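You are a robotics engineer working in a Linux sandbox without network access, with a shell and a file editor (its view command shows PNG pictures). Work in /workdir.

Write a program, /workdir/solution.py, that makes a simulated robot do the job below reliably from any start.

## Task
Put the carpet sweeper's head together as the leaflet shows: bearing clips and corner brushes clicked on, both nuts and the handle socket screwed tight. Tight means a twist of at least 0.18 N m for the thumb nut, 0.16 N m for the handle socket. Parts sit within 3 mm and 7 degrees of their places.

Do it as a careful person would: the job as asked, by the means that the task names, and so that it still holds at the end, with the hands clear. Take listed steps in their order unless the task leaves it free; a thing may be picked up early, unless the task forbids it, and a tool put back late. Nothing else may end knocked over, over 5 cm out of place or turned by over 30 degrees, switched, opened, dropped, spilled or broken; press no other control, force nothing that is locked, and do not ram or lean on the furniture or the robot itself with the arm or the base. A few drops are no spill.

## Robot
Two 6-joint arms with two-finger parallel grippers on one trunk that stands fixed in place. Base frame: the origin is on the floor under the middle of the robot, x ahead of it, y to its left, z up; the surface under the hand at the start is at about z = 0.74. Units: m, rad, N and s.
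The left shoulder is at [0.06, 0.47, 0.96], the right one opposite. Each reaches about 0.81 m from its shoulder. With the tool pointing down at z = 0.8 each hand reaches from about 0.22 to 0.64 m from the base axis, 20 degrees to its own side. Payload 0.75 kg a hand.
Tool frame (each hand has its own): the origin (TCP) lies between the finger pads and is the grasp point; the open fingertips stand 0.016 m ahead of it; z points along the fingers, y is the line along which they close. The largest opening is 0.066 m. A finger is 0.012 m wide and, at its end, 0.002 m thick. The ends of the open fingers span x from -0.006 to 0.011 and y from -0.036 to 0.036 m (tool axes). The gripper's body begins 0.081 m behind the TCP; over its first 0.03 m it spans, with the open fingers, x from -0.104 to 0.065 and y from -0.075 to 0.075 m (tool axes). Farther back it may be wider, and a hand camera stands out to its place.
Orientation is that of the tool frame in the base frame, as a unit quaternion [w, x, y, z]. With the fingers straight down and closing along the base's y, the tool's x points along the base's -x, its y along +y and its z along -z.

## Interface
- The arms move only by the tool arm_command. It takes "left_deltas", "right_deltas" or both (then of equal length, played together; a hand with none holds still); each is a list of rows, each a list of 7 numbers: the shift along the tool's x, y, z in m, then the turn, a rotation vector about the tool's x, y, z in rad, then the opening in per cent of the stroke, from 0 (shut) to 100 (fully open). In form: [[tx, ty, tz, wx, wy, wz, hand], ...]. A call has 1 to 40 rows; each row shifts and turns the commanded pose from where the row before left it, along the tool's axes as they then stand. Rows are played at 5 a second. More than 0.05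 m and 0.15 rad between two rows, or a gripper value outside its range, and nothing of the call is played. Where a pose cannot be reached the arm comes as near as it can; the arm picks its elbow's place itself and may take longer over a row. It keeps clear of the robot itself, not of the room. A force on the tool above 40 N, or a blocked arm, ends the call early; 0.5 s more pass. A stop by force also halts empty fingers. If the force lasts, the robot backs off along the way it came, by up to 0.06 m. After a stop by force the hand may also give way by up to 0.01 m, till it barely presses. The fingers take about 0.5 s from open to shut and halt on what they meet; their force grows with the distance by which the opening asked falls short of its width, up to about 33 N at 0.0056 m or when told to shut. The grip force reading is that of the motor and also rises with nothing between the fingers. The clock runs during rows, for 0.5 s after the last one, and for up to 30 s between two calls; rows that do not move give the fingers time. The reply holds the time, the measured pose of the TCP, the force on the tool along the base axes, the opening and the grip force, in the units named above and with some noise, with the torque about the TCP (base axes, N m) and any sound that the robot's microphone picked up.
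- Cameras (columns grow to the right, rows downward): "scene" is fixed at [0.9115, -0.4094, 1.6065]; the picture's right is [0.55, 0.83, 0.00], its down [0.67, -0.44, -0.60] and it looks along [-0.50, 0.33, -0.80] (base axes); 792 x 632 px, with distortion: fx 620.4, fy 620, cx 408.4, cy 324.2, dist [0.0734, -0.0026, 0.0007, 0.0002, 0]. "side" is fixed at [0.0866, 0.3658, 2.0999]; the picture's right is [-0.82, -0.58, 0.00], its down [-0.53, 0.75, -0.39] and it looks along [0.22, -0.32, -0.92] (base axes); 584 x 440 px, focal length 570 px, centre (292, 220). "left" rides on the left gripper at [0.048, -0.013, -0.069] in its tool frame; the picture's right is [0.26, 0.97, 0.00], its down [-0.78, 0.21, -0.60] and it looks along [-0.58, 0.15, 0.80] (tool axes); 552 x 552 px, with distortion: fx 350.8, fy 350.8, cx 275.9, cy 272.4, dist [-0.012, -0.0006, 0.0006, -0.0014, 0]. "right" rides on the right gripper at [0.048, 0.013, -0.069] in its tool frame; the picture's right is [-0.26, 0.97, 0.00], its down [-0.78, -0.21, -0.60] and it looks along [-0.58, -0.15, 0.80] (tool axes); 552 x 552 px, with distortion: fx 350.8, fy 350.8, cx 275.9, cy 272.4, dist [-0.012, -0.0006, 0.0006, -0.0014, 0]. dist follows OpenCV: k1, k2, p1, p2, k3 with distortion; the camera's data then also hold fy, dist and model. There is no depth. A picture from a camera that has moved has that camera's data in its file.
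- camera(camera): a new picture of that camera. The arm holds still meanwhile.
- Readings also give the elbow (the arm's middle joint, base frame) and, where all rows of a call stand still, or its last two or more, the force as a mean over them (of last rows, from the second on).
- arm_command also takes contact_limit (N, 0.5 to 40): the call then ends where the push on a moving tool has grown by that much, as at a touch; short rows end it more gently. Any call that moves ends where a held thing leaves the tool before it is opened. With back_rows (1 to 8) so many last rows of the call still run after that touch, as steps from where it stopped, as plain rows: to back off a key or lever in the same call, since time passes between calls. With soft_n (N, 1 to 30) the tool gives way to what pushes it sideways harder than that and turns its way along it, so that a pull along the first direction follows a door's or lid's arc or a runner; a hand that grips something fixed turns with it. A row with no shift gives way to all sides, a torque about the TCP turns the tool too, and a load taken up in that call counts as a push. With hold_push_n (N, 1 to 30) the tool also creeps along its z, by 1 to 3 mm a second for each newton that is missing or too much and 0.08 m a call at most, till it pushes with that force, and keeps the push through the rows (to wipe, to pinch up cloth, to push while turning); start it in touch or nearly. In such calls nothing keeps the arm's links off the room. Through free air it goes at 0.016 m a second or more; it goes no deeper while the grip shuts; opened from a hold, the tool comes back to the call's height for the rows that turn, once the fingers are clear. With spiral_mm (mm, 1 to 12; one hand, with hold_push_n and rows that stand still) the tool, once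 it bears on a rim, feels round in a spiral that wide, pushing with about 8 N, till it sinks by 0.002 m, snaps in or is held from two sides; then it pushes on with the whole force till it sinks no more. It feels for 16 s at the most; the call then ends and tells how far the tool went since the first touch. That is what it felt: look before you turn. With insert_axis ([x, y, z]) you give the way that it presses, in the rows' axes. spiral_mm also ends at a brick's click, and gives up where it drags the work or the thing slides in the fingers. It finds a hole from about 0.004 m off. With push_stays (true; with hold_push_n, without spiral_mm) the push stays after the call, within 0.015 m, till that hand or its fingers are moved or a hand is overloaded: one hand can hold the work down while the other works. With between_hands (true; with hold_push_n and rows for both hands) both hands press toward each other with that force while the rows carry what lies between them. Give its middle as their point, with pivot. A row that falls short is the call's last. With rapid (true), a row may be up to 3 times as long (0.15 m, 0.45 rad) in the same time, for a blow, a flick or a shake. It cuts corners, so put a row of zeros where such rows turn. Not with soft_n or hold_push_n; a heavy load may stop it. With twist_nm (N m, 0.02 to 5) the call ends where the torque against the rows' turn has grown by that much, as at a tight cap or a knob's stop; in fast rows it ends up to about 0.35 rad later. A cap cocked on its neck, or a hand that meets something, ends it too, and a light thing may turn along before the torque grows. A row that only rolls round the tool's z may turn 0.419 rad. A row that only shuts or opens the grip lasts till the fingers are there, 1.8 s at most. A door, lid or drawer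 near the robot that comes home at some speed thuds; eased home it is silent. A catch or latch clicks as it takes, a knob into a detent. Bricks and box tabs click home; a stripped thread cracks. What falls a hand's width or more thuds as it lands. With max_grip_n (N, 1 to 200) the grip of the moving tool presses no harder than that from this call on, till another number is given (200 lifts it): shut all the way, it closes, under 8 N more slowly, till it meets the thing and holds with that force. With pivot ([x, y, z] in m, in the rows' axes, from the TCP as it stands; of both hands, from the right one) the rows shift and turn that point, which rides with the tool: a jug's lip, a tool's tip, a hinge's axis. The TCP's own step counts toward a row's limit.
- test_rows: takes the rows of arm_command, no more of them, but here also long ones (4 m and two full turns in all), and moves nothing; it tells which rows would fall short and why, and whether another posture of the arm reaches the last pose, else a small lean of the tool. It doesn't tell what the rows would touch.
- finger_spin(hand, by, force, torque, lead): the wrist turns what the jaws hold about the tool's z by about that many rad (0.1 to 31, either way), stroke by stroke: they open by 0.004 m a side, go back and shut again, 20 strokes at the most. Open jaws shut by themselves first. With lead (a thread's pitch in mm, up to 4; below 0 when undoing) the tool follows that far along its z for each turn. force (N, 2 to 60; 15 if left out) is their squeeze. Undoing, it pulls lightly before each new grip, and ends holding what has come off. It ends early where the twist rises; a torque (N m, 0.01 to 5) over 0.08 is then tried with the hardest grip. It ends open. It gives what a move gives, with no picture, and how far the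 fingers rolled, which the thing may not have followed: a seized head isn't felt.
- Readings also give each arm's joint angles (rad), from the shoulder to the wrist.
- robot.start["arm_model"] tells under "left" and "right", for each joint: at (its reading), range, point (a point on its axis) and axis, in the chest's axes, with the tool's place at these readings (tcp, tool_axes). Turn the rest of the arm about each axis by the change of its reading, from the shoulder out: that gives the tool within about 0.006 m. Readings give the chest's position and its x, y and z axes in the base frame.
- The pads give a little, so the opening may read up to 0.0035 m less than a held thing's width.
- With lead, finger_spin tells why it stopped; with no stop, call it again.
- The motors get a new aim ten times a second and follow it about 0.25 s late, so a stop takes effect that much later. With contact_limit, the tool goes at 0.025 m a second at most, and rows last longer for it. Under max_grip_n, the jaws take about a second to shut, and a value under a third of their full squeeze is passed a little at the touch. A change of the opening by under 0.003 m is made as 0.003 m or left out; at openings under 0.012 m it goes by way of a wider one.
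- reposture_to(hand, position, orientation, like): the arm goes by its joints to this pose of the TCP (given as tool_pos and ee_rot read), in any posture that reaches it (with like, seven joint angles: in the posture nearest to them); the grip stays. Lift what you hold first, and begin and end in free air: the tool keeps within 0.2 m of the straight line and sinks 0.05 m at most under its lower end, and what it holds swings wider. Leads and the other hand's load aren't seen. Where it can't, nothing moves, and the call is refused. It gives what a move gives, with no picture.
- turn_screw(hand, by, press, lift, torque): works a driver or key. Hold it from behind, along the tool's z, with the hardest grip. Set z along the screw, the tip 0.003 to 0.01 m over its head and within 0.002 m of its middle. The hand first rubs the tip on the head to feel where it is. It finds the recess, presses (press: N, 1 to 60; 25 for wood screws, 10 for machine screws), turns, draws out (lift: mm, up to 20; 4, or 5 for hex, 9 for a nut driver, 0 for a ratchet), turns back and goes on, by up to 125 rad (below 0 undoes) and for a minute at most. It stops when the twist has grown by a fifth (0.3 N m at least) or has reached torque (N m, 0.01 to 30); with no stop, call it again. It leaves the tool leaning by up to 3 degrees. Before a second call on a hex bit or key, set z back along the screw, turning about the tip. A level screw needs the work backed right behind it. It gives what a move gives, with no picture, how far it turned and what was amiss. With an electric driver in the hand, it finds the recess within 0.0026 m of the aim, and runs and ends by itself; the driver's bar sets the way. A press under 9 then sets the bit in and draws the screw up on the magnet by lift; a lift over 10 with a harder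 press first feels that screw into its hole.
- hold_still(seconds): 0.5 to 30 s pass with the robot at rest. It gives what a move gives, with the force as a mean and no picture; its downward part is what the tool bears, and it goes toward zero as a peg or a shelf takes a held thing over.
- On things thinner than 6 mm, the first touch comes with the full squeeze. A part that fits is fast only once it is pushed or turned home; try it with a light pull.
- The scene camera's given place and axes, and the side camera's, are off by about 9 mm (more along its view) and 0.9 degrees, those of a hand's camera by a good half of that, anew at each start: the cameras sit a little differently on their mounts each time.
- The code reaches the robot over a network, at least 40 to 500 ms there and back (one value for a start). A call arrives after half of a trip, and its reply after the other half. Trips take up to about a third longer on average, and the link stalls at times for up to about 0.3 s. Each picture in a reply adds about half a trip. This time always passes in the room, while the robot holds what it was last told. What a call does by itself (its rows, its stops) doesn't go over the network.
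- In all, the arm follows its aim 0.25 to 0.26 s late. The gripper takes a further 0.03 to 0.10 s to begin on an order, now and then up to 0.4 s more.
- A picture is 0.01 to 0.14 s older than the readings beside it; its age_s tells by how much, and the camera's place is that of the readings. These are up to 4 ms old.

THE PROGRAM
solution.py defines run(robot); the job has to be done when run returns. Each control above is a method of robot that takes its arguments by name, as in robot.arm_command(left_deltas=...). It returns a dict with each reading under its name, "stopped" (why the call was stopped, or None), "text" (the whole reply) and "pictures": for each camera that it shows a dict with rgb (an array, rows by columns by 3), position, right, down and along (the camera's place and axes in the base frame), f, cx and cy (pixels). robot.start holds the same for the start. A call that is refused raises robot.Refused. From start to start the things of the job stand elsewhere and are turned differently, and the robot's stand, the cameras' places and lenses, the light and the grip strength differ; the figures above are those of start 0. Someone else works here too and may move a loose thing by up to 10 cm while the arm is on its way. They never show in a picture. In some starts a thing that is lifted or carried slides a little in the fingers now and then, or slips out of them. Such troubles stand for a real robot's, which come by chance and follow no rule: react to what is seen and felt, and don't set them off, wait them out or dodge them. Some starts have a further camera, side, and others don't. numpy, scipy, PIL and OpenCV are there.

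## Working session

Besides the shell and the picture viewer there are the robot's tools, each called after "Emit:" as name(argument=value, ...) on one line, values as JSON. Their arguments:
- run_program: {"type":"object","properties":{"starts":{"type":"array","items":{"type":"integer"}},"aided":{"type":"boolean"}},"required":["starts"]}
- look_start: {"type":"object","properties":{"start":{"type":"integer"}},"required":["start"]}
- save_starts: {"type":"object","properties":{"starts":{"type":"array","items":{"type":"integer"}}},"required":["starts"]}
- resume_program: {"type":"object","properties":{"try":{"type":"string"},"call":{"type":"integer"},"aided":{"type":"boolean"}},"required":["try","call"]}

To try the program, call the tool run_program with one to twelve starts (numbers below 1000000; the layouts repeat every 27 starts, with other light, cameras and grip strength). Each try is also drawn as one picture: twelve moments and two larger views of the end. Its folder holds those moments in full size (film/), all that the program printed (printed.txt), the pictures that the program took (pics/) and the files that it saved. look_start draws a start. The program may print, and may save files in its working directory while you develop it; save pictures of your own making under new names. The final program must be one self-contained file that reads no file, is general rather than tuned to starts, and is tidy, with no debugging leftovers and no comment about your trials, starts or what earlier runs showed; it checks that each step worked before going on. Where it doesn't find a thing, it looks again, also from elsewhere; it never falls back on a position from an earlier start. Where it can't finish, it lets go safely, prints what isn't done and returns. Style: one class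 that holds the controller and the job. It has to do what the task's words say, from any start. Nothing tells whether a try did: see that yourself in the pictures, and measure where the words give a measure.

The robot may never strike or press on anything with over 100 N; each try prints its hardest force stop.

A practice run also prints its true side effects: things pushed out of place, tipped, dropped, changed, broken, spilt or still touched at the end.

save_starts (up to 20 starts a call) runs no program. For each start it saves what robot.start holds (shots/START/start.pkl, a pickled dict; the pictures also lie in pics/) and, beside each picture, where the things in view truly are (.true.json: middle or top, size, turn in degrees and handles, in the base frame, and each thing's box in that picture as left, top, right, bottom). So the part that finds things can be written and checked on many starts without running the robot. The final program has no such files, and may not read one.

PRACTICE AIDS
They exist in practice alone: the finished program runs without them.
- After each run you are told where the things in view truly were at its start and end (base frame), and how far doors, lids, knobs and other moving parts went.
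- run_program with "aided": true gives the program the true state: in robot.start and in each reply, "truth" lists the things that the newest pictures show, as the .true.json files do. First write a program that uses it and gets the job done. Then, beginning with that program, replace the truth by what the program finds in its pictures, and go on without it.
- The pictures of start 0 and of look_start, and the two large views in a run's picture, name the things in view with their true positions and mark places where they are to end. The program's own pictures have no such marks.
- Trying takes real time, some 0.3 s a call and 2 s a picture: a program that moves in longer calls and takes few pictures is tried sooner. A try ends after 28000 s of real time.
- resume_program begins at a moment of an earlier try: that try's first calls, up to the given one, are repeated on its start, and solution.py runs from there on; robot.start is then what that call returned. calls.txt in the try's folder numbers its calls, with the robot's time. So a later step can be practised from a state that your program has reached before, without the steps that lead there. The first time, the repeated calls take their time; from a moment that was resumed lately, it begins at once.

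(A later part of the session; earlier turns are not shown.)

```bash
cd /workdir; cat src/models.py src/plan.py src/seek.py
```

```text
from shapes import *


def mirrored(solids, *axes):
    """The solids together with their mirror images along each of the axes."""
    for k in axes:
        solids = solids + [(corners * np.where(np.arange(3) == k, -1, 1), *rest) for corners, *rest in solids]
    return solids


def frame_solids():
    inner, outer = (70, 73.1), (97, 100)

    def wall(x0, x1, y, bevel):
        side = (x0, 24), (x1, 24), (x0, 32.8), (x1, 32.8), (x0 + 2.1, 34.9), (x1 - bevel, 34.9)
        return solid([(x, v, z) for x, z in side for v in y], DARK)

    quarter = [wall(35.4, 72, inner, 0), wall(35.4, 72, outer, 0), wall(3.4, 28.6, inner, 2.1),
               box((22.1, 24.1), (64, 70), (11.5, 34.9), DARK), box((29, 31), (64, 70), (11.5, 34.9), DARK)]
    end = [box((72.1, 88), (-100, 100), (10, 34.9), DARK), box((22.5, 72.1), (-70, 70), (10, 11.6), DARK),
           box((88, 91.8), (-103.8, 103.8), (12, 23.9), DARK),
           cylinder(2, (34.9, 60.8), 6.9, DARK, (80, 0)), cylinder(2, (60.8, 95.8), 2.9, STEEL, (80, 0))]
    side = [box((-72.1, 72.1), inner, (10, 24), DARK), box((-72.1, 72.1), outer, (10, 24), DARK),
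            wall(-28.6, 28.6, outer, 2.1), box((-88, 88), (100, 103.8), (12, 23.9), DARK),
            box((-86.9, -73.1), (100, 134), (10, 14.8), DARK), cylinder(2, (14.8, 26), 2.8, STEEL, (-80, 127))]
    return mirrored(quarter, 0, 1) + mirrored(end, 0) + mirrored(side, 1)


def board_solids():
    solids = [box((-240, 120), (-440, 440), (-0.4, 0), MAT), box((-240, 120), (-440, 440), (-8, -0.4), WOOD)]
    solids += mirrored([box((93, 101), (-84, 84), (0, 15.8), WOOD)], 0)
    solids += mirrored([box((-65, 65), (105, 113), (0, 15.8), WOOD)], 1)
    for s in BOTH:
        solids += [box((-44, -16), (y + s * 11.5, y + s * 15.5), (0, 28), WOOD) for y in (-220, -278, -336, -394)]
        solids += [box((46, 74), (-310 + s * 69.5, -310 + s * 73.5), (0, 28), WOOD),
                   box((-165, -125), (-60 + s * 45, -60 + s * 55), (0, 9.8), WOOD)]
        solids += [box((x + t * 2, x + t * 12), (160 + s * 58, 160 + s * 68), (0, 18), WOOD)
                   for x in (-145, -205) for t in BOTH]
    return solids


def pan_solids():
    levels = (17, 66.4, -21), (19, 68.5, 9)
    side = solid([(x - t, s * y, z) for x, y, z in levels for t in (0, 2.5) for s in BOTH], BLUE)
    end = solid([(s * x, y - t, z) for x, y, z in levels for t in (0, 2.5) for s in BOTH], BLUE)
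    middle = [box((-17, 17), (-66.4, 66.4), (-23, -21), BLUE), box((-15, 15), (-5.8, 5.8), (-21, 23), BLUE)]
    return middle + mirrored([side], 0) + mirrored([end], 1)


def clip_solids():
    leg = solid([(x, y, z) for x in (4.9, 11) for y, z in ((2, -6.7), (4.4, -6.7), (3.8, -14), (4.4, -14))], YELLOW)
    return [box((-11, 11), (-4.4, 4.4), (-6.7, 14), YELLOW)] + mirrored([leg], 0, 1)


def wheel_solids():
    return [hull(cylinder(1, (-7, 7), 21, DARK), cylinder(1, (-5, 5), 23, DARK)), cylinder(1, (-7.3, 7.3), 16, CREAM),
            cylinder(1, (-11.1, 11.1), 5.3, CREAM), cylinder(1, (-14.5, 14.5), 2.9, STEEL)]


def finger_solids(side):
    tip = [(x, side * y, z) for x, z in ((8.6, 16), (-1.35, 15.1)) for y in (0, 1.5)]
    waist = [(x, side * y, z) for x, z in ((18.2, -34), (-19.6, -34.9)) for y in (5, 23.9)]
    root = [(x, side * y, z) for x, z in ((27, -47), (30, -55), (26, -64), (-30, -58), (-27, -66)) for y in (6, 27)]
    return [solid(tip + waist, DARK), solid(waist + root, DARK, False),
            box((-25, 24), (side * 3, side * 27), (-82, -60), DARK, False)]


SHAPES = {name: Shape(solids) for name, solids in {
    'board': board_solids(),
    'frame': frame_solids(),
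    'roller': [cylinder(1, (-62.3, 62.3), 9, ANY, sharp=False), cylinder(1, (-80, 80), 2.9, STEEL),
               cylinder(1, (-61, 61), 19.8, ANY, sharp=False)] + mirrored([cylinder(1, (78.1, 92), 7.7, DARK)], 1),
    'clip': clip_solids(),
    'wheel': wheel_solids(),
    'pan': pan_solids(),
    'comb': [box((-3.5, 3.5), (-69, 69), (5, 20), GREY), box((-1.5, 1.5), (-57, 57), (-14, 5), ANY, False)]
            + mirrored([box((-1.5, 1.5), (57, 69), (-20, 5), GREY)], 1),
    'brush': [hull(cylinder(2, (-5, 9.3), 9, CREAM), cylinder(2, (-5, 11), 7.8, CREAM)), cylinder(2, (-11, -5), 17, BRISTLE, sharp=False)],
    'hood': [box((-92.3, 92.3), (-104.3, 104.3), (-24.5, 12), RED), box((-92.6, 92.6), (-17, 17), (12, 24.5), RED)]
            + mirrored([cylinder(2, (24, 24.7), 4, ANY, (80, 0))], 0),
    'yoke': [box((-12, 12), (-92, 92), (-17, -9.3), STEEL), cylinder(2, (-9.3, 2.7), 10.9, STEEL),
             cylinder(2, (2.7, 17), 3.1, STEEL)] + mirrored([cylinder(2, (-10, -9.1), 3.8, ANY, (0, 80))], 1),
    'nut': [cylinder(2, (-3, 6.8), 13, BRASS), cylinder(2, (-7, -3), 8, BRASS), cylinder(2, (-7.1, 7), 2.9, ANY)],
    'socket': [cylinder(2, (-40, 40), 12.2, DARK), cylinder(2, (-40.2, 0), 4.3, ANY), cylinder(2, (0, 40.2), 8.7, ANY)],
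    'palm': [box((-27, 27), (-75, 75), (-112, -81), DARK, False), box((36, 68), (-28, 28), (-100, -62), DARK, False),
             solid([(x, y, z) for x, z in ((-27, -112), (-90, -85), (-111, -125), (-70, -148), (-27, -135)) for y in (-25, 25)], DARK, False),
             box((-30, 30), (-33, 33), (-225, -112), DARK, False)],
    -1: finger_solids(-1),
    1: finger_solids(1),
}.items()}
SHAPES['room'] = Shape([box((-266, 450), (-665, 665), (-40, -8), TABLE, False), box((-280, -266), (-665, 665), (-40, -8), WOOD, False),
                        solid([(x, y, z) for x, z in ((160, -8), (310, 270), (400, -8)) for y in (-250, 250)], ANY, False),
                        box((-40, 260), (515, 665), (-8, 50), ANY, False), box((-900, 450), (-700, -665), (-8, 900), ANY, False)], 0.03)
SHAPES['platform'] = Shape([box((-150, 185), (-650, 650), (765, 835), DARK, False)], 0.03)


def on_mat(P):
    """How far inside the mat's edge points lie, as seen from above."""
    board = SHAPES['board']
    return np.minimum(P - board.low, board.high - P)[..., :2].min(-1)


def grips(width, yaw, leans, depths, points=((0, 0, 0),), middle=3.6):
    """Ways to hold a part, each as the tool's pose in the part's axes, the width held and a cost.

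    The fingers close along the part's y turned by yaw, lean about that line by up to so many degrees
    and reach one of the depths beyond one of the points, which lies at this middle along the tool's x.
    The first depth and point are the best.
    """
    turns = [rz(math.radians(yaw)) @ ry(math.radians(180 + lean)) for lean in range(-min(leans, 165), leans + 1, 15)]
    return [(pose((point + R @ [-middle, 0, depth - 16]) / 1000, R), width / 1000, 0.12 * i + 0.1 * math.dist(point, points[0]) / 20)
            for R in turns for i, depth in enumerate(depths) for point in points]


class Kind:
    """What is known of a kind of part; lengths are given in mm and angles in degrees.

    colour: the one to look for. fold: in how many turns about its z it is the same.
    rests: how it may lie on a flat top, as its tilts about x and y and the turn about the vertical after which
    it looks the same; it may be put down in the first so many (stands) of these ways.
    seats and cradles: where such parts belong and where they wait. entry: how far above its seat it first meets the rest.
    lean: how far the hand may lean at the seat.
    """

    def __init__(self, colour, fold, rests, stands, seats, entry, lean, holds, cradles=()):
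        self.colour, self.stands, self.entry, self.lean = colour, stands, entry / 1000, math.radians(lean)
        self.turns = np.array([pose(R=rz(2 * np.pi * i / fold)) for i in range(fold)])
        self.rests = [(rx(math.radians(x)) @ ry(math.radians(y)), period) for x, y, period in rests]
        self.seats, self.cradles = ([pose(np.array(p[:3]) / 1000, rz(math.radians(sum(p[3:])))) for p in ps] for ps in (seats, cradles))
        self.grips, self.widths, self.costs = map(np.array, zip(*holds))


KINDS = {
    'roller': Kind(WOOD, 2, [(0, 0, 180)], 0, [(0, 0, 27)], 11, 30, grips(40, 90, 45, (5,)), [(60, -310, 25)]),
    'clip': Kind(YELLOW, 2, [(90, 0, 360), (0, 0, 180), (180, 0, 180), (0, 90, 360)], 2, [(0, 71.5, 41.6), (0, -71.5, 41.6)],
                 7.5, 45, grips(22, 90, 180, (6, 2.5, -0.5), [(0, 0, 5)])),
    'wheel': Kind(DARK, 2, [(0, 0, 180), (68, 0, 360)], 0, [(x, y, 27) for y in (85, -85) for x in (32, -32)], 13.5, 30,
                  grips(14.6, 0, 45, (-10.5,)), [(-30.5, y, 25) for y in (-220, -278, -336, -394)]),
    'pan': Kind(BLUE, 2, [(0, 0, 180), (0, 94, 360)], 1, [(51.5, 0, 34.6), (-51.5, 0, 34.6)], 23.5, 30,
                grips(11.6, 0, 60, (6,), [(0, 0, 14)])),
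    'comb': Kind(GREY, 2, [(0, 0, 180), (0, 87, 360)], 0, [(26.5, 0, 37.8), (-26.5, 0, 37.8)], 17.2, 30,
                 grips(7, 90, 30, (4,), [(0, y, 15) for y in (0, 22, -22)]), [(-145, 160, 22.7), (-205, 160, 22.7)]),
    'brush': Kind(CREAM, 24, [(0, 0, 0), (180, 0, 0), (120, 0, 360)], 1, [(-80, 127, 25.8), (-80, -127, 25.8)],
                  11.5, 15, grips(18, 0, 45, (5, 2), [(0, 0, 4)])),
    'hood': Kind(RED, 2, [(0, 0, 180)], 1, [(0, 0, 48.5)], 35, 30, grips(34, 0, 45, (4, 1.5), [(0, 0, 18)])),
    'yoke': Kind(STEEL, 2, [(0, 0, 180), (0, 108, 360)], 1, [(0, 0, 90, 90)], 23, 15,
                 grips(24, 90, 30, (3,), [(0, 0, -12.5)]), [(-145, -60, 27)]),
    'nut': Kind(BRASS, 24, [(0, 0, 0), (90, 0, 360), (180, 0, 0)], 1, [(80, 0, 87.7), (-80, 0, 87.7)], 15, 0,
                grips(26, 0, 60, (6, 3), [(0, 0, 2)], 0)),
    'socket': Kind(DARK, 24, [(90, 0, 360), (0, 0, 0), (180, 0, 0)], 2, [(0, 0, 132.7)], 14.5, 0,
                   grips(24.4, 0, 135, (8,), [(0, 0, z) for z in (15, 28, 0)], 0)),
}


class Part(Body):
    """A part of the sweeper. It is known while its place is, and done once it sits where it belongs."""

    def __init__(self, kind):
        super().__init__(kind, np.eye(4), shape=SHAPES[kind])
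        self.known = self.done = False
        self.support, self.sense = None, 0.0
from motion import *


class Plan(Motion):
    def free_places(self, part):
        """Poses in which the part can be put down, and their costs: the more room around it, the better."""
        kind, others = KINDS[part.kind], [body for body in (self.board, self.frame, *self.standing_parts()) if body is not part]
        if not kind.stands:
            free = [T for T in kind.cradles if not any(Body('', T, shape=part.shape).overlaps(other) for other in others[2:])]
            return np.array(free).reshape(-1, 4, 4), np.zeros(len(free))
        cell, size, eye = 0.004, (120, 250), np.array([0, 0, 10.0])
        corner = self.board.shape.middle[:2] - np.multiply(size, cell / 2)
        grid = (np.indices(size).transpose(1, 2, 0) + 0.5) * cell + corner
        rays = np.insert(grid.reshape(-1, 2), 2, -eye[2], axis=1)
        depth = np.min([body.shape.cast(apply(inv(body.T), eye), rays @ body.T[:3, :3], -0.001)[0] for body in (*others, self.room)], axis=0)
        inside = np.min([0.18, 0.44] - np.abs(grid - self.board.shape.middle[:2]), axis=-1)
        free = ((1 - depth.reshape(size)) * eye[2] < 0.003) & (inside > 0.015 - 0.3 * part.shape.radius)
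        room = (cv2.distanceTransform(free.astype(np.uint8), cv2.DIST_L2, 5) - 0.5) * cell
        spots, shape = grid[::2, ::2][(np.minimum(room, inside - 0.013) > 0.012)[::2, ::2]], part.shape
        body = np.stack(np.meshgrid(*(np.linspace(a, b, int((b - a) / 0.012) + 2) for a, b in zip(shape.low, shape.high))), -1).reshape(-1, 3)
        places, gaps = [], []
        for rest, period in kind.rests[:kind.stands]:
            yaws = range(0, max(period, 1), 15)
            count = min(600, 600000 // (len(yaws) * len(kind.turns) * len(kind.grips)))
            for yaw in yaws:
                T = shape.resting(rz(math.radians(yaw)) @ rest, np.zeros(3))
                cells = ((np.unique(apply(T, body)[:, :2].round(4), axis=0) + spots[:, None] - corner) // cell).astype(int)
                left = room[cells[..., 0].clip(0, size[0] - 1), cells[..., 1].clip(0, size[1] - 1)].min(1)
                for i in self.rng.permutation(np.flatnonzero(left > 0.006))[:count]:
                    places.append(pose([*spots[i], 0]) @ T)
                    gaps.append(left[i])
        return np.array(places).reshape(-1, 4, 4), 0.6 * np.maximum(1 - np.array(gaps) / 0.035, 0)

    def standing_parts(self):
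        return [part for part in self.parts if part.known and part.parent not in self.arm.values()]

    def strain(self, hand, T, base):
        """A cost for each tool pose, while the base stands at this pose: upright, near and level is best."""
        cost = 1.5 * (1 + T[..., 2, 2]) + 2 * np.abs(T[..., 2, 1])
        T = inv(base) @ T
        palm = T[..., :3, 3] - 0.1 * T[..., :3, 2]
        good = (cost < 1.2) & (np.abs(T[..., 2, 1]) < 0.3) & (T[..., 0, 3] > 0.255) & ((palm[..., 0] > 0.255) | (palm[..., 2] > 0.93))
        good[good] = reaches(hand, T[good], 0.012)
        return np.where(good, cost + 12 * np.maximum(stretch(hand, T) - 0.555, 0), np.inf)

    def table(self, part, places, base):
        """The cost of each grip of each hand on the part at each of the places, in each of its equal turns."""
        kind = KINDS[part.kind]
        held = kind.turns[:, None] @ kind.grips
        tips = np.array([[x, y, z, 1] for x, z in ((0.0086, 0.016), (-0.0014, 0.015), (0.068, -0.062), (-0.09, -0.085)) for y in (0,)]).T
        costs = np.empty((len(places), len(HANDS), *held.shape[:2]), np.float32)
        for first in range(0, len(places), 100):
            T = places[first:first + 100, None, None] @ held
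            floor = (places[first:first + 100, 2, :3] @ part.shape.corners.T).min(1) + places[first:first + 100, 2, 3]
            clear = (T[..., 2, :] @ tips - [0, 0, 0.012, 0.012]).min(-1) > floor[:, None, None] + 0.0007
            for i, hand in enumerate(HANDS):
                costs[first:first + 100, i] = np.where(clear, self.strain(hand, T, base) + kind.costs / 2, np.inf)
        return costs

    def gape(self, hand, T, width, obstacles, most=0.008):
        """How far the fingers may open at T around a thing so wide; None if the hand has no room there."""
        if self.clearance(hand, T, None, obstacles, 0.008) >= 0.008:
            for margin in (most, 0.005, 0.003):
                opening = min(width + 2 * min(margin, most), OPEN)
                if all(self.clearance(hand, raised(T, h), opening, obstacles, 0.002) > margin / 16 for h in (0, 0.012)):
                    return opening

    def plan(self, part, seat=None, later=None):
        """The first move of the cheapest way to bring a part to its seat, by putting it down and taking it anew.

        Gives the hand, the grip, its number and the pose to carry the part to, and whether that is the seat.
        With later, a pose of the base, the move ends on the mat and the rest is reckoned from there.
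        """
        kind, obstacles = KINDS[part.kind], [body for body in self.fixed() if body is not part]
        places, fees = self.free_places(part)
        places, fees = np.vstack([[part.T, self.frame.T @ seat], places]), np.concatenate([[np.inf, 0], fees + 1])
        costs = self.table(part, places, self.base.T)
        upright = -(places[1] @ kind.grips)[:, 2, 2] > math.cos(kind.lean + 0.05)
        costs[1, ..., ~upright] = np.inf
        onward = costs if later is None else self.table(part, places, later)
        onward[1, ..., ~upright] = np.inf
        least, least_onward, checked = costs.min(2), onward.min(2), set()

        def step(table, values, here):
            """For each hand and grip the best place to go to, and the cost from each of the places here on."""
            total = table + (values + fees)[:, None, None]
            return total.argmin(0), (table[here] + total.min(0)).reshape(len(table[here]), -1)

        def feasible(place, side, grip):
            turn = costs[place, side, :, grip].argmin()
            if (place, side, turn, grip) not in checked:
                if not self.gape(HANDS[side], places[place] @ kind.turns[turn] @ kind.grips[grip], kind.widths[grip], obstacles):
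                    costs[place, side, turn, grip] = np.inf
                    least[place, side, grip] = costs[place, side, :, grip].min()
                    if later is None:
                        least_onward[place, side, grip] = least[place, side, grip]
                    return False
                checked.add((place, side, turn, grip))
            return True

        for _ in range(600):
            values, stages = np.where(np.arange(len(places)) == 1, 0, np.inf), []
            for _ in range(3):
                stages.append(step(least_onward, values, slice(None)))
                values = np.minimum(values, stages[-1][1].min(1))
            if later is not None:
                values = np.where(np.arange(len(places)) == 1, np.inf, np.minimum(values, 20))
            moves, place = [], 0
            for goals, totals in [step(least, values, slice(1))] + stages[::-1] * (later is None):
                if place != 1 and np.isfinite(totals[place].min()):
                    side, grip = divmod(totals[place].argmin(), len(kind.grips))
                    moves.append((place, side, grip, goals[side, grip]))
                    place = goals[side, grip]
            if not moves:
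                break
            if all(feasible(end, side, grip) for start, side, grip, goal in moves for end in (start, goal)):
                start, side, grip, goal = moves[0]
                first, second = (kind.turns[costs[end, side, :, grip].argmin()] for end in (start, goal))
                return Move(HANDS[side], first @ kind.grips[grip], kind.widths[grip], places[goal] @ second @ inv(first),
                            seat @ second @ inv(first) if goal == 1 else None)
        raise Trouble(f'no way to bring the {part.kind} to its seat')
from plan import *


class Seek(Plan):
    def look_at(self, point, distance, along=-UP):
        """A view of the point by the hand that gets there best; None if neither does."""
        options = [self.viewpoint(hand, point, distance, unit(along)) for hand in HANDS if not self.load(hand)]
        for cost, hand, q in sorted(options, key=lambda option: option[0]):
            if cost < np.inf:
                self.opening[hand] = OPEN
                with contextlib.suppress(Trouble):
                    self.travel(hand, q)
                    return self.see(hand)

    def lost(self):
        return [part for part in self.parts if not part.known]

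    def examine(self, kind, T):
        """Looks closely, from up to three sides, at where a part of this kind seems to be, and adopts what lies there."""
        radius, point, searches, pool = SHAPES[kind].radius, T[:3, 3], [], []
        kinds = sorted({part.kind for part in self.lost() if part.kind == kind or max(radius, part.shape.radius) < 0.035})
        side = np.array([0.8, 0.6 * np.sign(-point[1] - 0.05), 0])
        for enough in (1.3, 1.1, 0.85):
            view = self.look_at(point, 0.13 + 1.2 * radius, 0.45 * side - UP)
            side = rz(2.2) @ side
            if view is None or not kinds:
                continue
            searches.append(Search(view, self.bodies()))
            pool += [(kind, T)] * (kind in kinds) + [(name, found[1]) for name in kinds for found in searches[-1].find(
                name, lambda P: np.linalg.norm((P - point)[..., :2], axis=-1) < radius + 0.025, 2, 3)]
            graded = []
            for name, pose_found in pool:
                fits = [search.grade(name, pose_found) for search in searches]
                graded.append((np.mean([fit[0] for fit in fits]), name, fits[-1][1]))
            chosen = self.choose(graded, self.lost())
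            if not chosen and len(searches) > 1 or max((entry[0] for entry in graded), default=0) < 0.45:
                return
            for part, (grade, body) in list(chosen.items())[:1]:
                if grade > enough:
                    return self.adopt(part, body.T, view)

    def seek(self, near=None):
        """Looks over the table for the lost parts, from near a point on; then closer and from other sides."""
        for distance, anywhere, along in ((0.3, near is not None, [0.15, 0, -1]), (0.25, True, [0.3, 0.4, -1]), (0.2, True, [0, -0.4, -1])):
            spots = np.mgrid[-0.27:0.3:0.03, -0.63:0.64:0.03, :1].reshape(3, -1).T
            spots = spots[self.within(spots, anywhere)]
            centre = np.array([-0.1, -0.25, 0]) if near is None else near * [1, 1, 0]
            while len(spots) and self.lost():
                first = spots[(np.linalg.norm(spots - centre, axis=1) - 3 * np.minimum(on_mat(spots) + 0.05, 0)).argmin()]
                middle = spots[np.linalg.norm(spots - first, axis=1) < distance / 2].mean(0)
                view = self.look_at(middle, distance, along)
                seen = (np.linalg.norm(spots - middle, axis=1) < 0.06) | np.all(spots == first, axis=1)
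                if view:
                    rays, uv = spots + 0.01 * UP - view.T[:3, 3], view.project(spots)
                    hidden = view.cast([body for body in self.bodies() if body.parent in self.arm.values()], rays, -0.006)[0] < 1
                    seen |= ~hidden & np.all(np.abs(uv - view.c) < 0.43 * view.size, axis=1) & (np.linalg.norm(rays, axis=1) < 1.5 * distance)
                    self.take_stock(view, anywhere)
                spots = spots[~seen]

    def take_stock(self, view, anywhere):
        """Adopts the lost parts that the view shows in their cradles, and examines the others that it may show."""
        pool, loose = [], []
        self.stock(view, pool, self.lost(), anywhere)
        for part, (grade, body) in self.choose(pool, self.lost()).items():
            if any(T is body.local for T in KINDS[part.kind].cradles):
                self.adopt(part, body.T, view, 0.0007)
            else:
                loose.append(body)
        for body in loose:
            if not any(body.overlaps(part) for part in self.parts if part.known):
                self.examine(body.kind, body.T)
```

```bash
cd /workdir; cat src/belief.py src/vision.py src/tracer.py; cat tools/go.sh tools/tr.sh tools/ins.sh
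```

```text
from shapes import *


class Arm(Body):
    """A tool frame. It truly lies off its reading by joint offsets, by sag and by a small rest."""

    REST = spread(0.0006, 0.003)
    DOUBT = block_diag(np.diag([0.03] * 6 + [0.003, 0.005, 0.015, 0.015]) ** 2, REST)

    def __init__(self, hand, base, q):
        super().__init__(hand, None, base)
        self.q, self.error = q, np.zeros(16)
        self.correct(0)

    def bent(self, q):
        """The true joint angles at the readings q."""
        return q + self.error[:6] + np.pad(self.error[6:10] * loads(self.kind, q)[1:5], 1)

    def correct(self, change):
        self.error += change
        self.local = fk(self.kind, self.bent(self.q)) @ step_of(self.error[10:])

    def effect(self):
        J = np.kron(np.eye(2), self.local[:3, :3].T) @ jacobian(self.kind, self.bent(self.q))
        return np.hstack([J, (J * loads(self.kind, self.q))[:, 1:5], np.eye(6)])

    def angles(self, T):
        """The readings at which the tool truly stands at T; NaN if there are none."""
        q = ik(self.kind, inv(self.parent.T) @ T @ inv(step_of(self.error[10:])))
        return 2 * q - self.bent(q - self.error[:6]) - self.error[:6]


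class Belief:
    """A Kalman filter over the unknowns of all bodies."""

    def __init__(self):
        self.at, self.P = {}, np.zeros((0, 0))

    def reset(self, body, doubt):
        """Takes the body's pose on its parent as known only so well, whatever was known before."""
        if body not in self.at:
            self.at[body] = slice(len(self.P), len(self.P) + len(doubt))
            self.P = np.pad(self.P, (0, len(doubt)))
        k = self.at[body]
        self.P[k] = self.P[:, k] = 0
        self.P[k, k] = doubt
        return body

    def loosen(self, body, doubt):
        self.P[self.at[body], self.at[body]] += doubt

    def jacobian(self, body, seen_from=None):
        """How the body's pose, as seen from another body, depends on the unknowns."""
        J = carried(body.local) @ self.jacobian(body.parent) if body.parent else np.zeros((6, len(self.P)))
        if body in self.at:
            J[:, self.at[body]] += body.effect()
        return J - carried(inv(seen_from.T) @ body.T) @ self.jacobian(seen_from) if seen_from else J

    def doubt(self, body, seen_from=None):
        J = self.jacobian(body, seen_from)
        return J @ self.P @ J.T

    def attach(self, body, parent):
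        """From now on the body rides on this parent."""
        J, k = self.jacobian(body, parent), self.at[body]
        self.P[k] = J @ self.P
        self.P[:, k] = self.P @ J.T
        body.local, body.parent = inv(parent.T) @ body.T if parent else body.T, parent

    def move(self, arm, q):
        """The arm stands at new readings; the farther it went, the less of its small rest still holds."""
        kept = math.exp(-np.linalg.norm(q - arm.q) / 0.5)
        k = slice(self.at[arm].stop - 6, self.at[arm].stop)
        self.P[k] *= kept
        self.P[:, k] *= kept
        self.P[k, k] += (1 - kept ** 2) * arm.REST
        arm.q = q
        arm.error[10:] *= kept
        arm.correct(0)

    def update(self, J, before, step, after):
        """A fit has moved the pose with the Jacobian J by step, and its doubt from before to after."""
        gain = self.P @ J.T @ np.linalg.inv(before)
        change = gain @ step
        self.P -= gain @ (before - after) @ gain.T
        self.P = (self.P + self.P.T) / 2
        for body, k in self.at.items():
            body.correct(change[k])

    def measure(self, J, step, noise):
        """The pose with the Jacobian J was measured to lie a step away."""
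        before = J @ self.P @ J.T + noise
        self.update(J, before, step, before * 0)
import numpy as np
import cv2
from shapes import *

# For each colour: the logarithms of red over green, of blue over green and of the brightness; then their spreads.
PALETTE = np.array([
    [-0.13, -0.15, 4.55, 0.025, 0.025, 0.30], [0.09, -0.25, 4.95, 0.025, 0.06, 0.30],
    [0.04, -0.08, 3.85, 0.04, 0.06, 0.45], [0.26, -0.47, 4.30, 0.05, 0.11, 0.40],
    [0.28, -1.30, 4.75, 0.05, 0.40, 0.33], [-0.42, 0.26, 4.20, 0.18, 0.11, 0.35],
    [1.00, -0.27, 4.35, 0.27, 0.09, 0.36], [0.04, -0.18, 4.75, 0.05, 0.11, 0.46],
    [0.08, -0.22, 4.90, 0.035, 0.09, 0.45], [0.28, -1.05, 4.60, 0.07, 0.28, 0.50],
    [0.02, -0.09, 4.55, 0.03, 0.05, 0.35], [0.10, -0.25, 4.40, 0.25, 0.35, 0.60],
    [0.04, -0.12, 3.75, 0.05, 0.07, 0.40], [0.10, -0.60, 5.35, 0.09, 0.20, 0.15]], np.float32)


def sample(image, uv):
    flat = uv.reshape(-1, uv.shape[-2], 2).astype(np.float32)
    found = cv2.remap(image, flat, None, cv2.INTER_LINEAR, borderMode=cv2.BORDER_REPLICATE)
    return found.reshape(uv.shape[:-1] + image.shape[2:])


def likeness(hue, colour):
    """Log likelihood of picture values under a colour."""
    centre, width = PALETTE[colour, :3], PALETTE[colour, 3:]
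    return -3 * np.log1p((((hue - centre) / width) ** 2).sum(-1) / 3) - np.log(width).sum(-1)


class View:
    """A picture, and the body of the camera that took it."""

    def __init__(self, picture, lens):
        self.lens = lens
        self.told = pose(picture['position'], rot(rotvec(np.array([picture[k] for k in ('right', 'down', 'along')]).T)))
        self.f = np.array([picture['f'], picture.get('fy', picture['f'])])
        self.c = np.array([picture['cx'], picture['cy']])
        self.dist = np.array(picture.get('dist', [0] * 5), float)
        self.rgb = np.asarray(picture['rgb'])
        self.size = np.array(self.rgb.shape[1::-1])
        self.tone = cv2.GaussianBlur(self.rgb.astype(np.float32), (0, 0), 0.7) + 8
        red, green, blue = cv2.split(self.tone)
        self.hue = np.log(cv2.merge([red / green, blue / green, (red + green + blue) / 3]))
        off, cast = self.hue[::6, ::6].reshape(-1, 3) - PALETTE[MAT, :3], np.zeros(3)
        for width in (0.08, 0.06, 0.04, 0.04):
            w = np.exp(-0.5 * (((off - cast) / [width, width, 0.3]) ** 2).sum(1))
            cast = w @ off / (w.sum() + 30)
        self.hue -= cast.astype(np.float32)

    @property
    def T(self):
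        return self.lens.T

    def pixels(self, X):
        """Pixels of points given in the camera's axes."""
        p = X[..., :2] / np.maximum(X[..., 2:], 1e-3)
        x, y = p[..., 0], p[..., 1]
        r2 = np.minimum(x * x + y * y, 4)
        k1, k2, p1, p2 = self.dist[:4]
        bend = np.stack([2 * p1 * x * y + p2 * (r2 + 2 * x * x), p1 * (r2 + 2 * y * y) + 2 * p2 * x * y], -1)
        return (p * (1 + k1 * r2 + k2 * r2 * r2)[..., None] + bend * (r2 < 4)[..., None]) * self.f + self.c

    def project(self, P):
        return self.pixels(apply(inv(self.T), P))

    def rays(self, uv):
        """Directions through pixels, in the board's axes."""
        X = np.ones((len(uv), 3))
        X[:, :2] = (uv - self.c) / self.f
        for _ in range(2):
            X[:, :2] += (uv - self.pixels(X)) / self.f
        return X @ self.T[:3, :3].T

    def grid(self, step):
        return np.mgrid[step // 2:self.size[1]:step, step // 2:self.size[0]:step][::-1].reshape(2, -1).T.astype(float)

    def shows(self, uv):
        return np.all((uv > 3) & (uv < self.size - 4), axis=-1)

    def cast(self, bodies, rays, shrink=0.0):
        """Depth and colour of what each ray meets first."""
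        depth, colour, eye = np.full(len(rays), np.inf), np.full(len(rays), ANY), self.T[:3, 3]
        for body in bodies:
            T = body.T
            d, c = body.shape.cast((eye - T[:3, 3]) @ T[:3, :3], rays @ T[:3, :3], shrink)
            nearer = d < depth
            depth[nearer], colour[nearer] = d[nearer], c[nearer]
        return depth, colour

    def seams(self, T):
        """How clearly the two fine seams of the socket show where they would if it lay at T."""
        eye = apply(inv(T), self.T[:3, 3])
        turn, z = np.meshgrid(math.atan2(eye[1], eye[0]) + np.linspace(-0.7, 0.7, 15), np.add.outer([-24.3, 20.2], np.arange(-10, 11) / 4))
        points = np.stack([12.2 * np.cos(turn), 12.2 * np.sin(turn), z], -1) / 1000
        grey = sample(self.hue[..., 2], self.project(apply(T, points))).mean(1).reshape(2, -1)
        return np.clip((np.minimum(grey[:, :-8], grey[:, 8:]) - grey[:, 4:-4]).max(1), 0, 0.1).sum()

    def fit(self, body, others, doubt):
        """Lays a body's edges on the picture's: the step there, the doubt left and the share of edges found."""
        edges = Edges(self, body.shape, body.T, others)
        if edges.count < 12:
            return np.zeros(6), doubt, None
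        swing = np.sqrt(np.percentile(((edges.slope @ doubt) * edges.slope).sum(1), 85))
        reach, firm, step = int(np.clip(2.5 * swing + 2, 3, 26)), np.linalg.inv(doubt), np.zeros(6)
        starts = np.random.default_rng(0).multivariate_normal(step, doubt, 2 * reach - 5) * (np.arange(2 * reach - 5) > 0)[:, None]
        for reach in (reach, 3):
            if step.any():
                edges = Edges(self, body.shape, body.T @ step_of(step), others)
                if edges.count < 12:
                    return np.zeros(6), doubt, None
            edges.search(reach)
            change, left, support = edges.settle(starts, step, firm, max(reach / 5, 1.2))
            step, starts = gap(body.T, body.T @ step_of(step) @ step_of(change)), np.zeros((1, 6))
        return step, left, support


class Edges:
    """The edge points of a shape that a view should show, and the picture's edges near each."""

    def __init__(self, view, shape, T, others, most=450):
        M = inv(view.T) @ T
        k = shape.outline(inv(M)[:3, 3])
        X = apply(M, shape.point[k])
        uv = view.pixels(X)
        along = (view.pixels(X + 0.1 * shape.tangent[k] @ M[:3, :3].T) - uv) * 10
        share = np.minimum(np.linalg.norm(along, axis=1) / 2.5, 1) * (X[:, 2] > 0.015) * view.shows(uv)
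        i = np.flatnonzero(np.arange(len(k)) * 0.618034 % 1 < share * min(1, 2 * most / (share.sum() + 1)))
        scene = [Body('', T, shape=shape), *others]
        i = i[view.cast(scene, X[i] @ view.T[:3, :3].T, 1.5e-4)[0] > 1 - 6e-4 / X[i, 2]]
        self.view, self.scene, self.count = view, scene, len(i)
        X = self.X = X[i]
        self.uv, self.along = uv[i], unit(along[i])
        self.normal = self.along[:, ::-1] * [1, -1]
        g = self.normal * view.f / X[:, 2:]
        g = np.column_stack([g, -(g * X[:, :2]).sum(1) / X[:, 2]]) @ M[:3, :3]
        self.slope = np.hstack([g, np.cross(shape.point[k[i]], g)])

    def search(self, reach):
        """Finds the best edges of the picture within so many pixels of each point."""
        steps = np.arange(-reach - 2, reach + 3)
        line = self.uv[:, None] + steps[:, None] * self.normal[:, None]
        tones = [sample(self.view.tone, line + s * self.along[:, None]) for s in (-1.5, 0, 1.5)]
        tone = sum(tones) / 3
        rise = np.linalg.norm(tone[:, 2:] - tone[:, :-2], axis=2)
        before, here, after = rise[:, :-2], rise[:, 1:-1], rise[:, 2:]
        cross = np.linalg.norm(tones[2] - tones[0], axis=2)[:, 2:-2]
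        strength = np.maximum((here - 0.7 * cross) / (tone[:, 2:-2].mean(2) + 14) - 0.03, 0)
        strength *= (here >= before) * (here > after) * self.view.shows(line[:, 2:-2]) / (strength + 0.15)
        strength *= self._sense(sample(self.view.hue, line))
        offset = steps[2:-2] + 0.5 * (after - before) / np.maximum(2 * here - before - after, 1e-6)
        best = np.argsort(-strength, axis=1)[:, :2 + reach // 3]
        self.strength = np.take_along_axis(strength, best, 1)
        self.offset = np.clip(np.take_along_axis(offset, best, 1), -reach - 1, reach + 1)

    def sides(self):
        """The colours that should lie behind and ahead of each point."""
        rays = self.view.rays(np.vstack([self.uv + s * self.normal for s in (-1.5, 1.5)]))
        return self.view.cast(self.scene, rays)[1].reshape(2, -1)

    def _sense(self, hue):
        """How well the change of colour along each line suits the two sides of the edge."""
        a, b = self.sides()
        change = PALETTE[b, :3] - PALETTE[a, :3]
        weight = change / (PALETTE[a, 3:] ** 2 + PALETTE[b, 3:] ** 2)
        full = (weight * change).sum(1)[:, None]
        share = ((hue[:, 4:] - hue[:, :-4]) * weight[:, None]).sum(2) / (full + 1e-6)
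        return np.where((full > 5) & (np.maximum(a, b) < ANY)[:, None], np.clip(0.2 + 2 * share, 0.05, 1), 1)

    def settle(self, starts, behind, firm, blur):
        """Slides the shape from each start to the nearest edges, and gives the best outcome."""
        for sigma in np.geomspace(blur, 0.9, 7):
            miss = (starts @ self.slope.T)[..., None] - self.offset
            w = self.strength * np.exp(-0.5 * (miss / sigma) ** 2)
            total = w.sum(2)
            scale = 1 / (total + 0.12) / (4 * sigma ** 2)
            H = firm + (self.slope.T * (total * scale)[:, None]) @ self.slope
            pull = ((w * miss).sum(2) * scale) @ self.slope + (starts + behind) @ firm
            starts = starts - np.linalg.solve(H, pull[..., None])[..., 0]
        best = np.argmax(np.log(total + 0.12).sum(1) / 4 - (((starts + behind) @ firm) * (starts + behind)).sum(1) / 2)
        self.found = total[best] / (total[best] + 0.12)
        return starts[best], np.linalg.inv(H[best]), self.found.mean()
"""Development only: traces the job, saves snapshots and checkpoints."""
import pickle, os, time, traceback, io, functools
from work import *
np.set_printoptions(precision=1,suppress=True,linewidth=200)
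NAMES={id(s):k for k,s in SHAPES.items()}
class P(pickle.Pickler):
    def persistent_id(s,o):
        if isinstance(o,Shape): return ('s',NAMES[id(o)])
        if isinstance(o,Link): return ('r',0)
class U(pickle.Unpickler):
    def find_class(s,m,n):
        return super().find_class(m,n)
    def persistent_load(s,p): return SHAPES[p[1]] if p[0]=='s' else None
def dump(o,f): P(open(f,'wb')).dump(o)
def load(f): return U(open(f,'rb')).load()
G=dict(n=0,t=0,depth=0,out=None,snap=True,truth={},job=None)
def say(*a):
    if G['out']: print(f"{G['n']:4d} {G['t']:5.0f} "+' '*G['depth'],*a,file=G['out'],flush=True)
STD=('time','left_','right_','chest','left joints','right joints')
class Link:
    def __init__(s,robot): s.robot=robot; s.start=robot.start; s.Refused=robot.Refused
    def __getattr__(s,name):
        def call(**kw):
            r=getattr(s.robot,name)(**kw); G['n']+=1; G['t']=r.get('time',G['t'])
            G['truth']=r.pop('truth',None) or G['truth']
            if name=='camera': G['pic']=r
            else:
                r.pop('pictures',None)
                if G['job'] and name=='arm_command' and not r['stopped']: pickle.dump([(h,G['job'].aim[h].copy(),{k[len(h)+1:]:v for k,v in r.items() if k.startswith(h)}) for h in HANDS if h+'_deltas' in kw],open('mech.pkl','ab'))
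                ex=[l for l in r['text'].split('\n') if not l.startswith(STD)]
                if ex: say('!!',name,' | '.join(ex)[:420])
            return r
        return call
def mm(T): return (T[:3,3]*1e3).round(1)
def deg(R): return np.degrees(rotvec(R[:3,:3])).round(1)
def tilt(T): return round(math.degrees(math.acos(min(1,abs(T[2,2])))))
def seat_error(j,p):
    k=KINDS[p.kind]; M=inv(j.frame.T)@p.T
    S=min((S@t for S in k.seats for t in k.turns),key=lambda S:math.dist(S[:3,3],M[:3,3])*50+np.linalg.norm(gap(S,M)[3:]))
    return f'{(M[:3,3]-S[:3,3])*1e3} {deg(M[:3,:3]@S[:3,:3].T)}'
def brief(a):
    if isinstance(a,Part): return a.kind if not a.known else f'{a.kind}@{mm(a.T).round()}t{tilt(a.T)}'
    if isinstance(a,Move): return f'{a.hand[0]}>{mm(a.goal).round()}'+('SEAT' if a.seat is not None else '')
    if isinstance(a,np.ndarray): return str(mm(a).round() if a.shape==(4,4) else (a*1e3).round())
    if isinstance(a,float): return f'{a:.4f}'
    return '' if callable(a) or isinstance(a,(View,Body)) else str(a)
def traced(name,before=True,after=None):
    f=getattr(Job,name)
    def g(s,*a,**k):
        if before: say(name,*map(brief,a))
        G['depth']+=before; t=time.process_time()
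        try: r=f(s,*a,**k)
        except Trouble as e:
            if not getattr(e,'told',0): say('TROUBLE',e); e.told=1
            raise
        finally: G['depth']-=before
        if after: after(s,r,time.process_time()-t,*a)
        return r
    setattr(Job,name,g)
def seen(s,v,t,hand):
    p=s.load(hand) or getattr(s,'focus',None); txt=''
    if p is not None and p.known:
        txt=f'{p.kind} s{p.support or 0:.2f} '
        near=min(math.dist(S[:2,3],p.T[:2,3]) for S in KINDS[p.kind].seats)<.012
        txt+='err '+seat_error(s,p) if near else f'{mm(p.T)} t{tilt(p.T)}'
        if p.parent in s.arm.values(): txt+=f' in hand {mm(p.local)}'
    low=[f'{q.kind}:{q.support:.2f}' for q in s.parts if q.known and q.support is not None and q.support<.45 and q is not p]
    say('see',hand[0],f"b{G.get('board') or 0:.2f} f{G.get('frame') or 0:.2f}",txt,*low)
def aligned(s,r,t,view,body,*a): G[body.kind]=r
def moved(s,r,t,hand,T,*a):
    say('shift',hand[0],'miss',(s.arm[hand].T[:3,3]-T[:3,3])*1e3,'F',np.array(s.reply[hand+'_force']).round(),'w%.1f'%(s.reply[hand+'_width']*1e3),seat_error(s,p) if (p:=s.load(hand)) and min(math.dist(S[:2,3],p.T[:2,3]) for S in KINDS[p.kind].seats)<.012 else '')
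def hook():
    for n in ('pick','put','insert','release','drag','tidy','install','seek','examine','adopt','press','screw','put_back','feel'):
        if hasattr(Job,n): traced(n)
    traced('plan',False,lambda s,m,t,p,*a:(say('plan',brief(p),brief(m),'lean',tilt(p.T@m.grip),tilt(m.goal@m.grip),'goal tilt',tilt(m.goal),'cpu %.1f'%t)))
    traced('see',False,seen); traced('align',False,aligned); traced('shift',False,moved)
    traced('grip',False,lambda s,w,t,h,o:say('grip',h[0],'%.1f -> %.1f'%(o*1e3,w*1e3)))
    traced('choose',False,lambda s,c,t,*a:G.update(chosen=c))
    traced('stock',False,lambda s,c,t,v,pool,lost,*a:say('stock cpu %.1f'%t,*[f'{p.kind}{mm(b.T).round()}:{g:.2f}' for p,(g,b) in s.choose(pool,lost).items()]))
    pic=Job.picture
    def picture(s,hand):
        v=pic(s,hand)
        if G['snap'] and G['out']: dump((s,hand,G['pic'],G['truth']),f"snap/{G['n']}.pkl")
        return v
    Job.picture=picture
def session(robot,resume=None,until=99,extra=None,snap=True):
    hook(); G['out']=open('trace.txt','w'); G['snap']=snap; os.makedirs('snap',exist_ok=True); link=Link(robot); first=0
    if resume:
        X=int(os.getcwd().split('start')[-1].split('_')[0]); run,step=resume[X] if isinstance(resume,dict) else resume
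        job,first,G['n']=load(f'/workdir/runs/{run:03d}_start{X}/snap/step{step}.pkl'); job.robot=link
    else: job=Job(link)
    G['job']=job; job.clicked=False
    try:
        for i,(f,*a) in enumerate(job.steps()):
            if first<=i<until:
                job.persist(f,*a); dump((job,i+1,G['n']),f'snap/step{i+1}.pkl'); say('== step',i+1,'call',G['n'])
        if extra: extra(job)
    except BaseException:
        say(' | '.join(l.strip()[-70:] for l in traceback.format_exc().split('\n') if 'tracer' not in l and '^' not in l and 'f(s,*a' not in l)[-600:])
#!/bin/bash
# go.sh "args to session"
cat > /workdir/solution.py <<F
import sys; sys.path.insert(0,'/workdir/src')
from tracer import *
def run(robot): session(robot,$1)
F
#!/bin/bash
# tr.sh run_start [from-call] [to-call] : compact trace
r=$(printf "%03d" ${1%_*}); awk -v a=${2:-0} -v b=${3:-99999} '$1>=a && $1<=b' /workdir/runs/${r}_start${1#*_}/trace.txt | sed 's/  */ /g; s/\[ /[/g; s/\. / /g; s/\.\]/]/g; s/^ //' | cut -c1-${W:-190}
#!/bin/bash
# ins.sh run_start [from] [to]: only insertions and troubles
W=${W:-140} /workdir/tools/tr.sh "$@" | sed 's/ b0\.[0-9]* / /; s/ in hand.*//; s/ w[0-9.]* / /' | awk '/ insert /{p=1} /== step/{p=0;print} (p&&!/ grip | release /)||/!!|TROUBLE|Traceback| plan /'
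```

```bash
cd /workdir; cat src/shapes.py; cat tools/snap.py; tools/ins.sh 20_7 440 470
```

```text
import itertools
import numpy as np
from scipy.linalg import block_diag
from scipy.spatial import ConvexHull
from kin import *

MAT, TABLE, DARK, WOOD, YELLOW, BLUE, RED, STEEL, CREAM, BRASS, GREY, ANY, BRISTLE, GLARE = range(14)
BOTH, UP = (-1, 1), np.array([0, 0, 1.0])


def solid(corners, colour, sharp=True):
    """A convex solid, in mm; only a sharp one shows its edges in a picture."""
    return np.array(corners, float) / 1000, colour, sharp


def box(x, y, z, colour, sharp=True):
    return solid(list(itertools.product(x, y, z)), colour, sharp)


def cylinder(axis, span, radius, colour, at=(0, 0), sharp=True):
    """A cylinder along an axis (0, 1 or 2); at holds its two other coordinates."""
    sides = 12 if radius < 5 else 24
    turn = np.arange(sides) * 2 * np.pi / sides
    ring = np.column_stack([np.cos(turn), np.sin(turn)]) * radius * (1 + 3.3 / sides ** 2) + at
    return solid(np.vstack([np.insert(ring, axis, end, axis=1) for end in span]), colour, sharp)


def hull(a, b):
    return np.vstack([a[0], b[0]]), *a[1:]


class Shape:
    """A rigid thing made of convex solids, with points along its edges."""

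    def __init__(self, solids, step=0.002):
        planes, edges = [], []
        for i, (corners, _, _) in enumerate(solids):
            hull = ConvexHull(corners)
            planes.append(np.unique(hull.equations.round(6), axis=0))
            normal = hull.equations[:, :3]
            for (f, k), g in np.ndenumerate(hull.neighbors):
                if f < g and normal[f] @ normal[g] < 0.9999:
                    a, b = corners[np.delete(hull.simplices[f], k)]
                    n = max(1, round(np.linalg.norm(b - a) / step))
                    along = a + (np.arange(n)[:, None] + 0.5) / n * (b - a)
                    edges.append(np.hstack([along, np.tile([*(b - a) / n, *normal[f], *normal[g], i], (n, 1))]))
        self.corners = np.vstack([s[0] for s in solids])
        self.low, self.high = self.corners.min(0), self.corners.max(0)
        self.middle, self.radius = (self.low + self.high) / 2, math.dist(self.low, self.high) / 2
        self.colour = np.array([s[1] for s in solids])
        self.planes = np.vstack(planes).astype(np.float32)
        self.first = np.cumsum([0] + [len(p) for p in planes[:-1]])
        P, tangent, a, b, number = np.hsplit(np.vstack(edges), [3, 6, 9, 12])
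        number = number.ravel().astype(int)
        over_a, over_b = (self._filling(P + 2e-4 * unit(d)) for d in (a - b, b - a))
        crease = (a * b).sum(1) < 0.8
        seam = crease & ((over_a < 0) != (over_b < 0)) & (np.maximum(over_a, over_b) == self.colour[number])
        seam &= self._filling(P + 2e-4 * (a + b)) < 0
        buried = (over_a >= 0) & (over_b >= 0)
        keep = np.array([s[2] for s in solids])[number] & ~seam & ~buried
        self.point, self.tangent, self.crease = P[keep], tangent[keep], crease[keep]
        self.faces = a[keep], b[keep]
        cell = np.unique(np.floor(P[~buried] / 0.003), axis=0, return_index=True)[1]
        self.skin = P[~buried][cell]

    def _outside(self, P):
        """How far each point lies outside of each solid."""
        return np.maximum.reduceat(P.astype(np.float32) @ self.planes[:, :3].T + self.planes[:, 3], self.first, axis=1)

    def _filling(self, P):
        d = self._outside(P)
        return np.where(d.min(1) < 0, self.colour[d.argmin(1)], -1)

    def distance(self, P, most):
        """Least distance of the points from the shape, up to most; negative within it."""
        P = P[np.all((P > self.low - most) & (P < self.high + most), axis=1)]
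        return min(most, float(self._outside(P).min())) if len(P) else most

    def resting(self, R, at):
        """Its pose when it lies on a level top at this point, turned by R."""
        return pose(np.subtract(at, [0, 0, (self.corners @ R[2]).min()]), R)

    def outline(self, eye):
        """Which edge points are on a crease or a rim as seen from eye."""
        a, b = (((eye - self.point) * n).sum(1) > 0 for n in self.faces)
        return np.flatnonzero((a != b) | (self.crease & a))

    def cast(self, eye, rays, shrink=0.0):
        """For each ray, how many of its lengths away it meets the shape, and the colour there."""
        rays = np.where(np.abs(rays) < 1e-9, 1e-9, rays)
        depth, colour = np.full(len(rays), np.inf), np.full(len(rays), ANY)
        a, b = (self.low - eye) / rays, (self.high - eye) / rays
        near = np.flatnonzero(np.maximum(np.minimum(a, b).max(1), 0) < np.maximum(a, b).min(1))
        height = (self.planes @ [*eye, 1] + shrink).astype(np.float32)
        for k in np.array_split(near, -(-len(near) // 1000)) if len(near) else ():
            fall = rays[k].astype(np.float32) @ -self.planes[:, :3].T + np.float32(1e-12)
            t = height / fall
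            enter = np.maximum.reduceat(np.where(fall > 0, t, 0), self.first, axis=1)
            leave = np.minimum.reduceat(np.where(fall < 0, t, 1e6), self.first, axis=1)
            enter[(enter >= leave) | (enter <= 0)] = np.inf
            depth[k], colour[k] = enter.min(1), self.colour[enter.argmin(1)]
        return depth, colour


class Body:
    """A thing, a hand or a camera, posed on its parent; without a parent, on the board."""

    def __init__(self, kind, local, parent=None, shape=None):
        self.kind, self.local, self.parent, self.shape = kind, local, parent, shape

    @property
    def T(self):
        return self.parent.T @ self.local if self.parent else self.local

    def apart(self, other, most):
        """Distance between the shapes of two bodies, up to most."""
        M = inv(other.T) @ self.T
        if other.shape.distance(apply(M, [self.shape.middle]), most + self.shape.radius) >= most + self.shape.radius:
            return most
        return min(other.shape.distance(apply(M, self.shape.skin), most), self.shape.distance(apply(inv(M), other.shape.skin), most))

    def overlaps(self, other):
        """Whether the two bodies can't both be where they are said to be."""
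        M = inv(other.T) @ self.T
        return any(np.all(np.abs(apply(N, a.shape.middle) - b.shape.middle) < (b.shape.high - b.shape.low) / 2 + 0.002)
                   for a, b, N in ((self, other, M), (other, self, inv(M))))

    def effect(self):
        """The step of the pose, in its own axes, that a change of each of its unknowns makes."""
        return np.eye(6)

    def correct(self, change):
        self.local = self.local @ step_of(change)
"""snap.py [-c kind] [-n cols] [-s size] run:call ... : replays see() on snapshots and draws the belief."""
import sys; sys.path[:0]=['/workdir/src','/workdir/tools']
from tracer import *
from draw import *
class Still:
    def __init__(s,r): s.r=r
    def camera(s,camera): return s.r
def get(run,n):
    j,hand,pic,truth=load(f'/workdir/runs/{run}/snap/{n}.pkl'); j.robot=Still(pic); j.truth=truth
    return j,hand
def name(a):
    run,n=a.split(':'); r,s=run.split('_'); return f'{int(r):03d}_start{s}',n
def crop(v,bodies,others,P,r,size,gamma=.65):
    u=v.project(P); k=r*v.f[0]/math.dist(P,v.T[:3,3]); u=np.clip(u,k,552-k) if k<276 else np.array([276,276]); k=min(k,276)
    return cv2.resize(overlay(v,bodies,others,s=size/2/k,crop=(u[0]-k,u[1]-k,u[0]+k,u[1]+k),gamma=gamma),(size,size))
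if __name__=='__main__':
    import argparse; ap=argparse.ArgumentParser(); ap.add_argument('-c'); ap.add_argument('-n',type=int,default=3); ap.add_argument('-s',type=int,default=440); ap.add_argument('-z',type=float,default=1.5); ap.add_argument('-r',action='store_true'); ap.add_argument('-g',type=float,default=.65); ap.add_argument('a',nargs='+'); A=ap.parse_args()
    ims=[];lab=[]
    for a in A.a:
        run,ns=name(a)
        for n in ns.split(','):
            j,h=get(run,n); v=j.see(h); B=[b for b in j.bodies() if b.kind not in('room','platform','palm')]; D=[] if A.r else B
            if A.c:
                p=j.load(h) or j.focus if A.c=='focus' else min((p for p in j.parts if p.kind==A.c and p.known),key=lambda p:np.abs(v.project(p.T[:3,3])-276).max())
                ims.append(crop(v,D,j.bodies(),p.T[:3,3],p.shape.radius*A.z,A.s,A.g))
            else: ims.append(overlay(v,D,j.bodies(),s=A.s/552,gamma=A.g))
            lab.append(f'{run[8:]}:{n}')
    mosaic(ims,min(A.n,len(ims)),'/workdir/v/a.png',lab)
443 704 == step 11 call 443
443 704 plan pan@[-194 5 23]t0 r>[-51 0 35]SEAT lean 0 0 goal tilt 0 cpu 0.2
451 721 insert pan@[-193 6 53]t1 r>[-51 0 35]SEAT
453 724 see r f0.56 pan s0.59 err [-1.1 -0.3 94.1] [-0.2 0.9 0.1]
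454 727 shift r miss [0.2 -0.7 -1 ] F [1 0 4] [0.3 -0.7 25.5] [-0.1 -0.1 0.2]
455 727 see r f0.55 pan s0.59 err [1.1 -0.7 25.8] [0.1 -0.1 -0.1]
456 728 shift r miss [-0 -0.6 -1.3] F [-2 -4 -4] [0 -0.7 25.2] [-0.1 -0.1 -0.1]
457 728 see r f0.58 pan s0.59 err [1.3 -0.7 25.7] [-0.1 -0.2 -0.2]
458 730 shift r miss [0.5 0.5 2.8] F [-0 0 7] [0.7 0.6 21.5] [0.2 -0.3 0.1]
459 732 shift r miss [0.5 1.9 4.4] F [-0 1 10] [0.7 2 18.9] [0.3 -0.4 0.2]
460 732 see r f0.61 pan s0.45 err [1.8 1.8 18.9] [0.3 -0.6 0.3]
460 732 feel right pan@[-49 2 54]t1 [-52 0 35] 0.0018
462 739 shift r miss [0.5 2.9 0.4] F [-3 0 4] [0.6 3 6.4] [0.1 -0.3 -0.1]
463 741 shift r miss [-0.1 1.9 1 ] F [4 4 12] [0.1 2 0.4] [0.3 -0.3 0.2]
465 744 shift r miss [0.8 0.1 0.3] F [0 -1 -4] 
466 744 see r f0.55 pan s0.62 err [1 2.2 0.5] [0.1 1.4 -0 ]
466 744 == step 12 call 466
466 744 plan comb@[-205 160 23]t0 r>[27 0 32]SEAT lean 0 0 goal tilt 0 cpu 0.1
```

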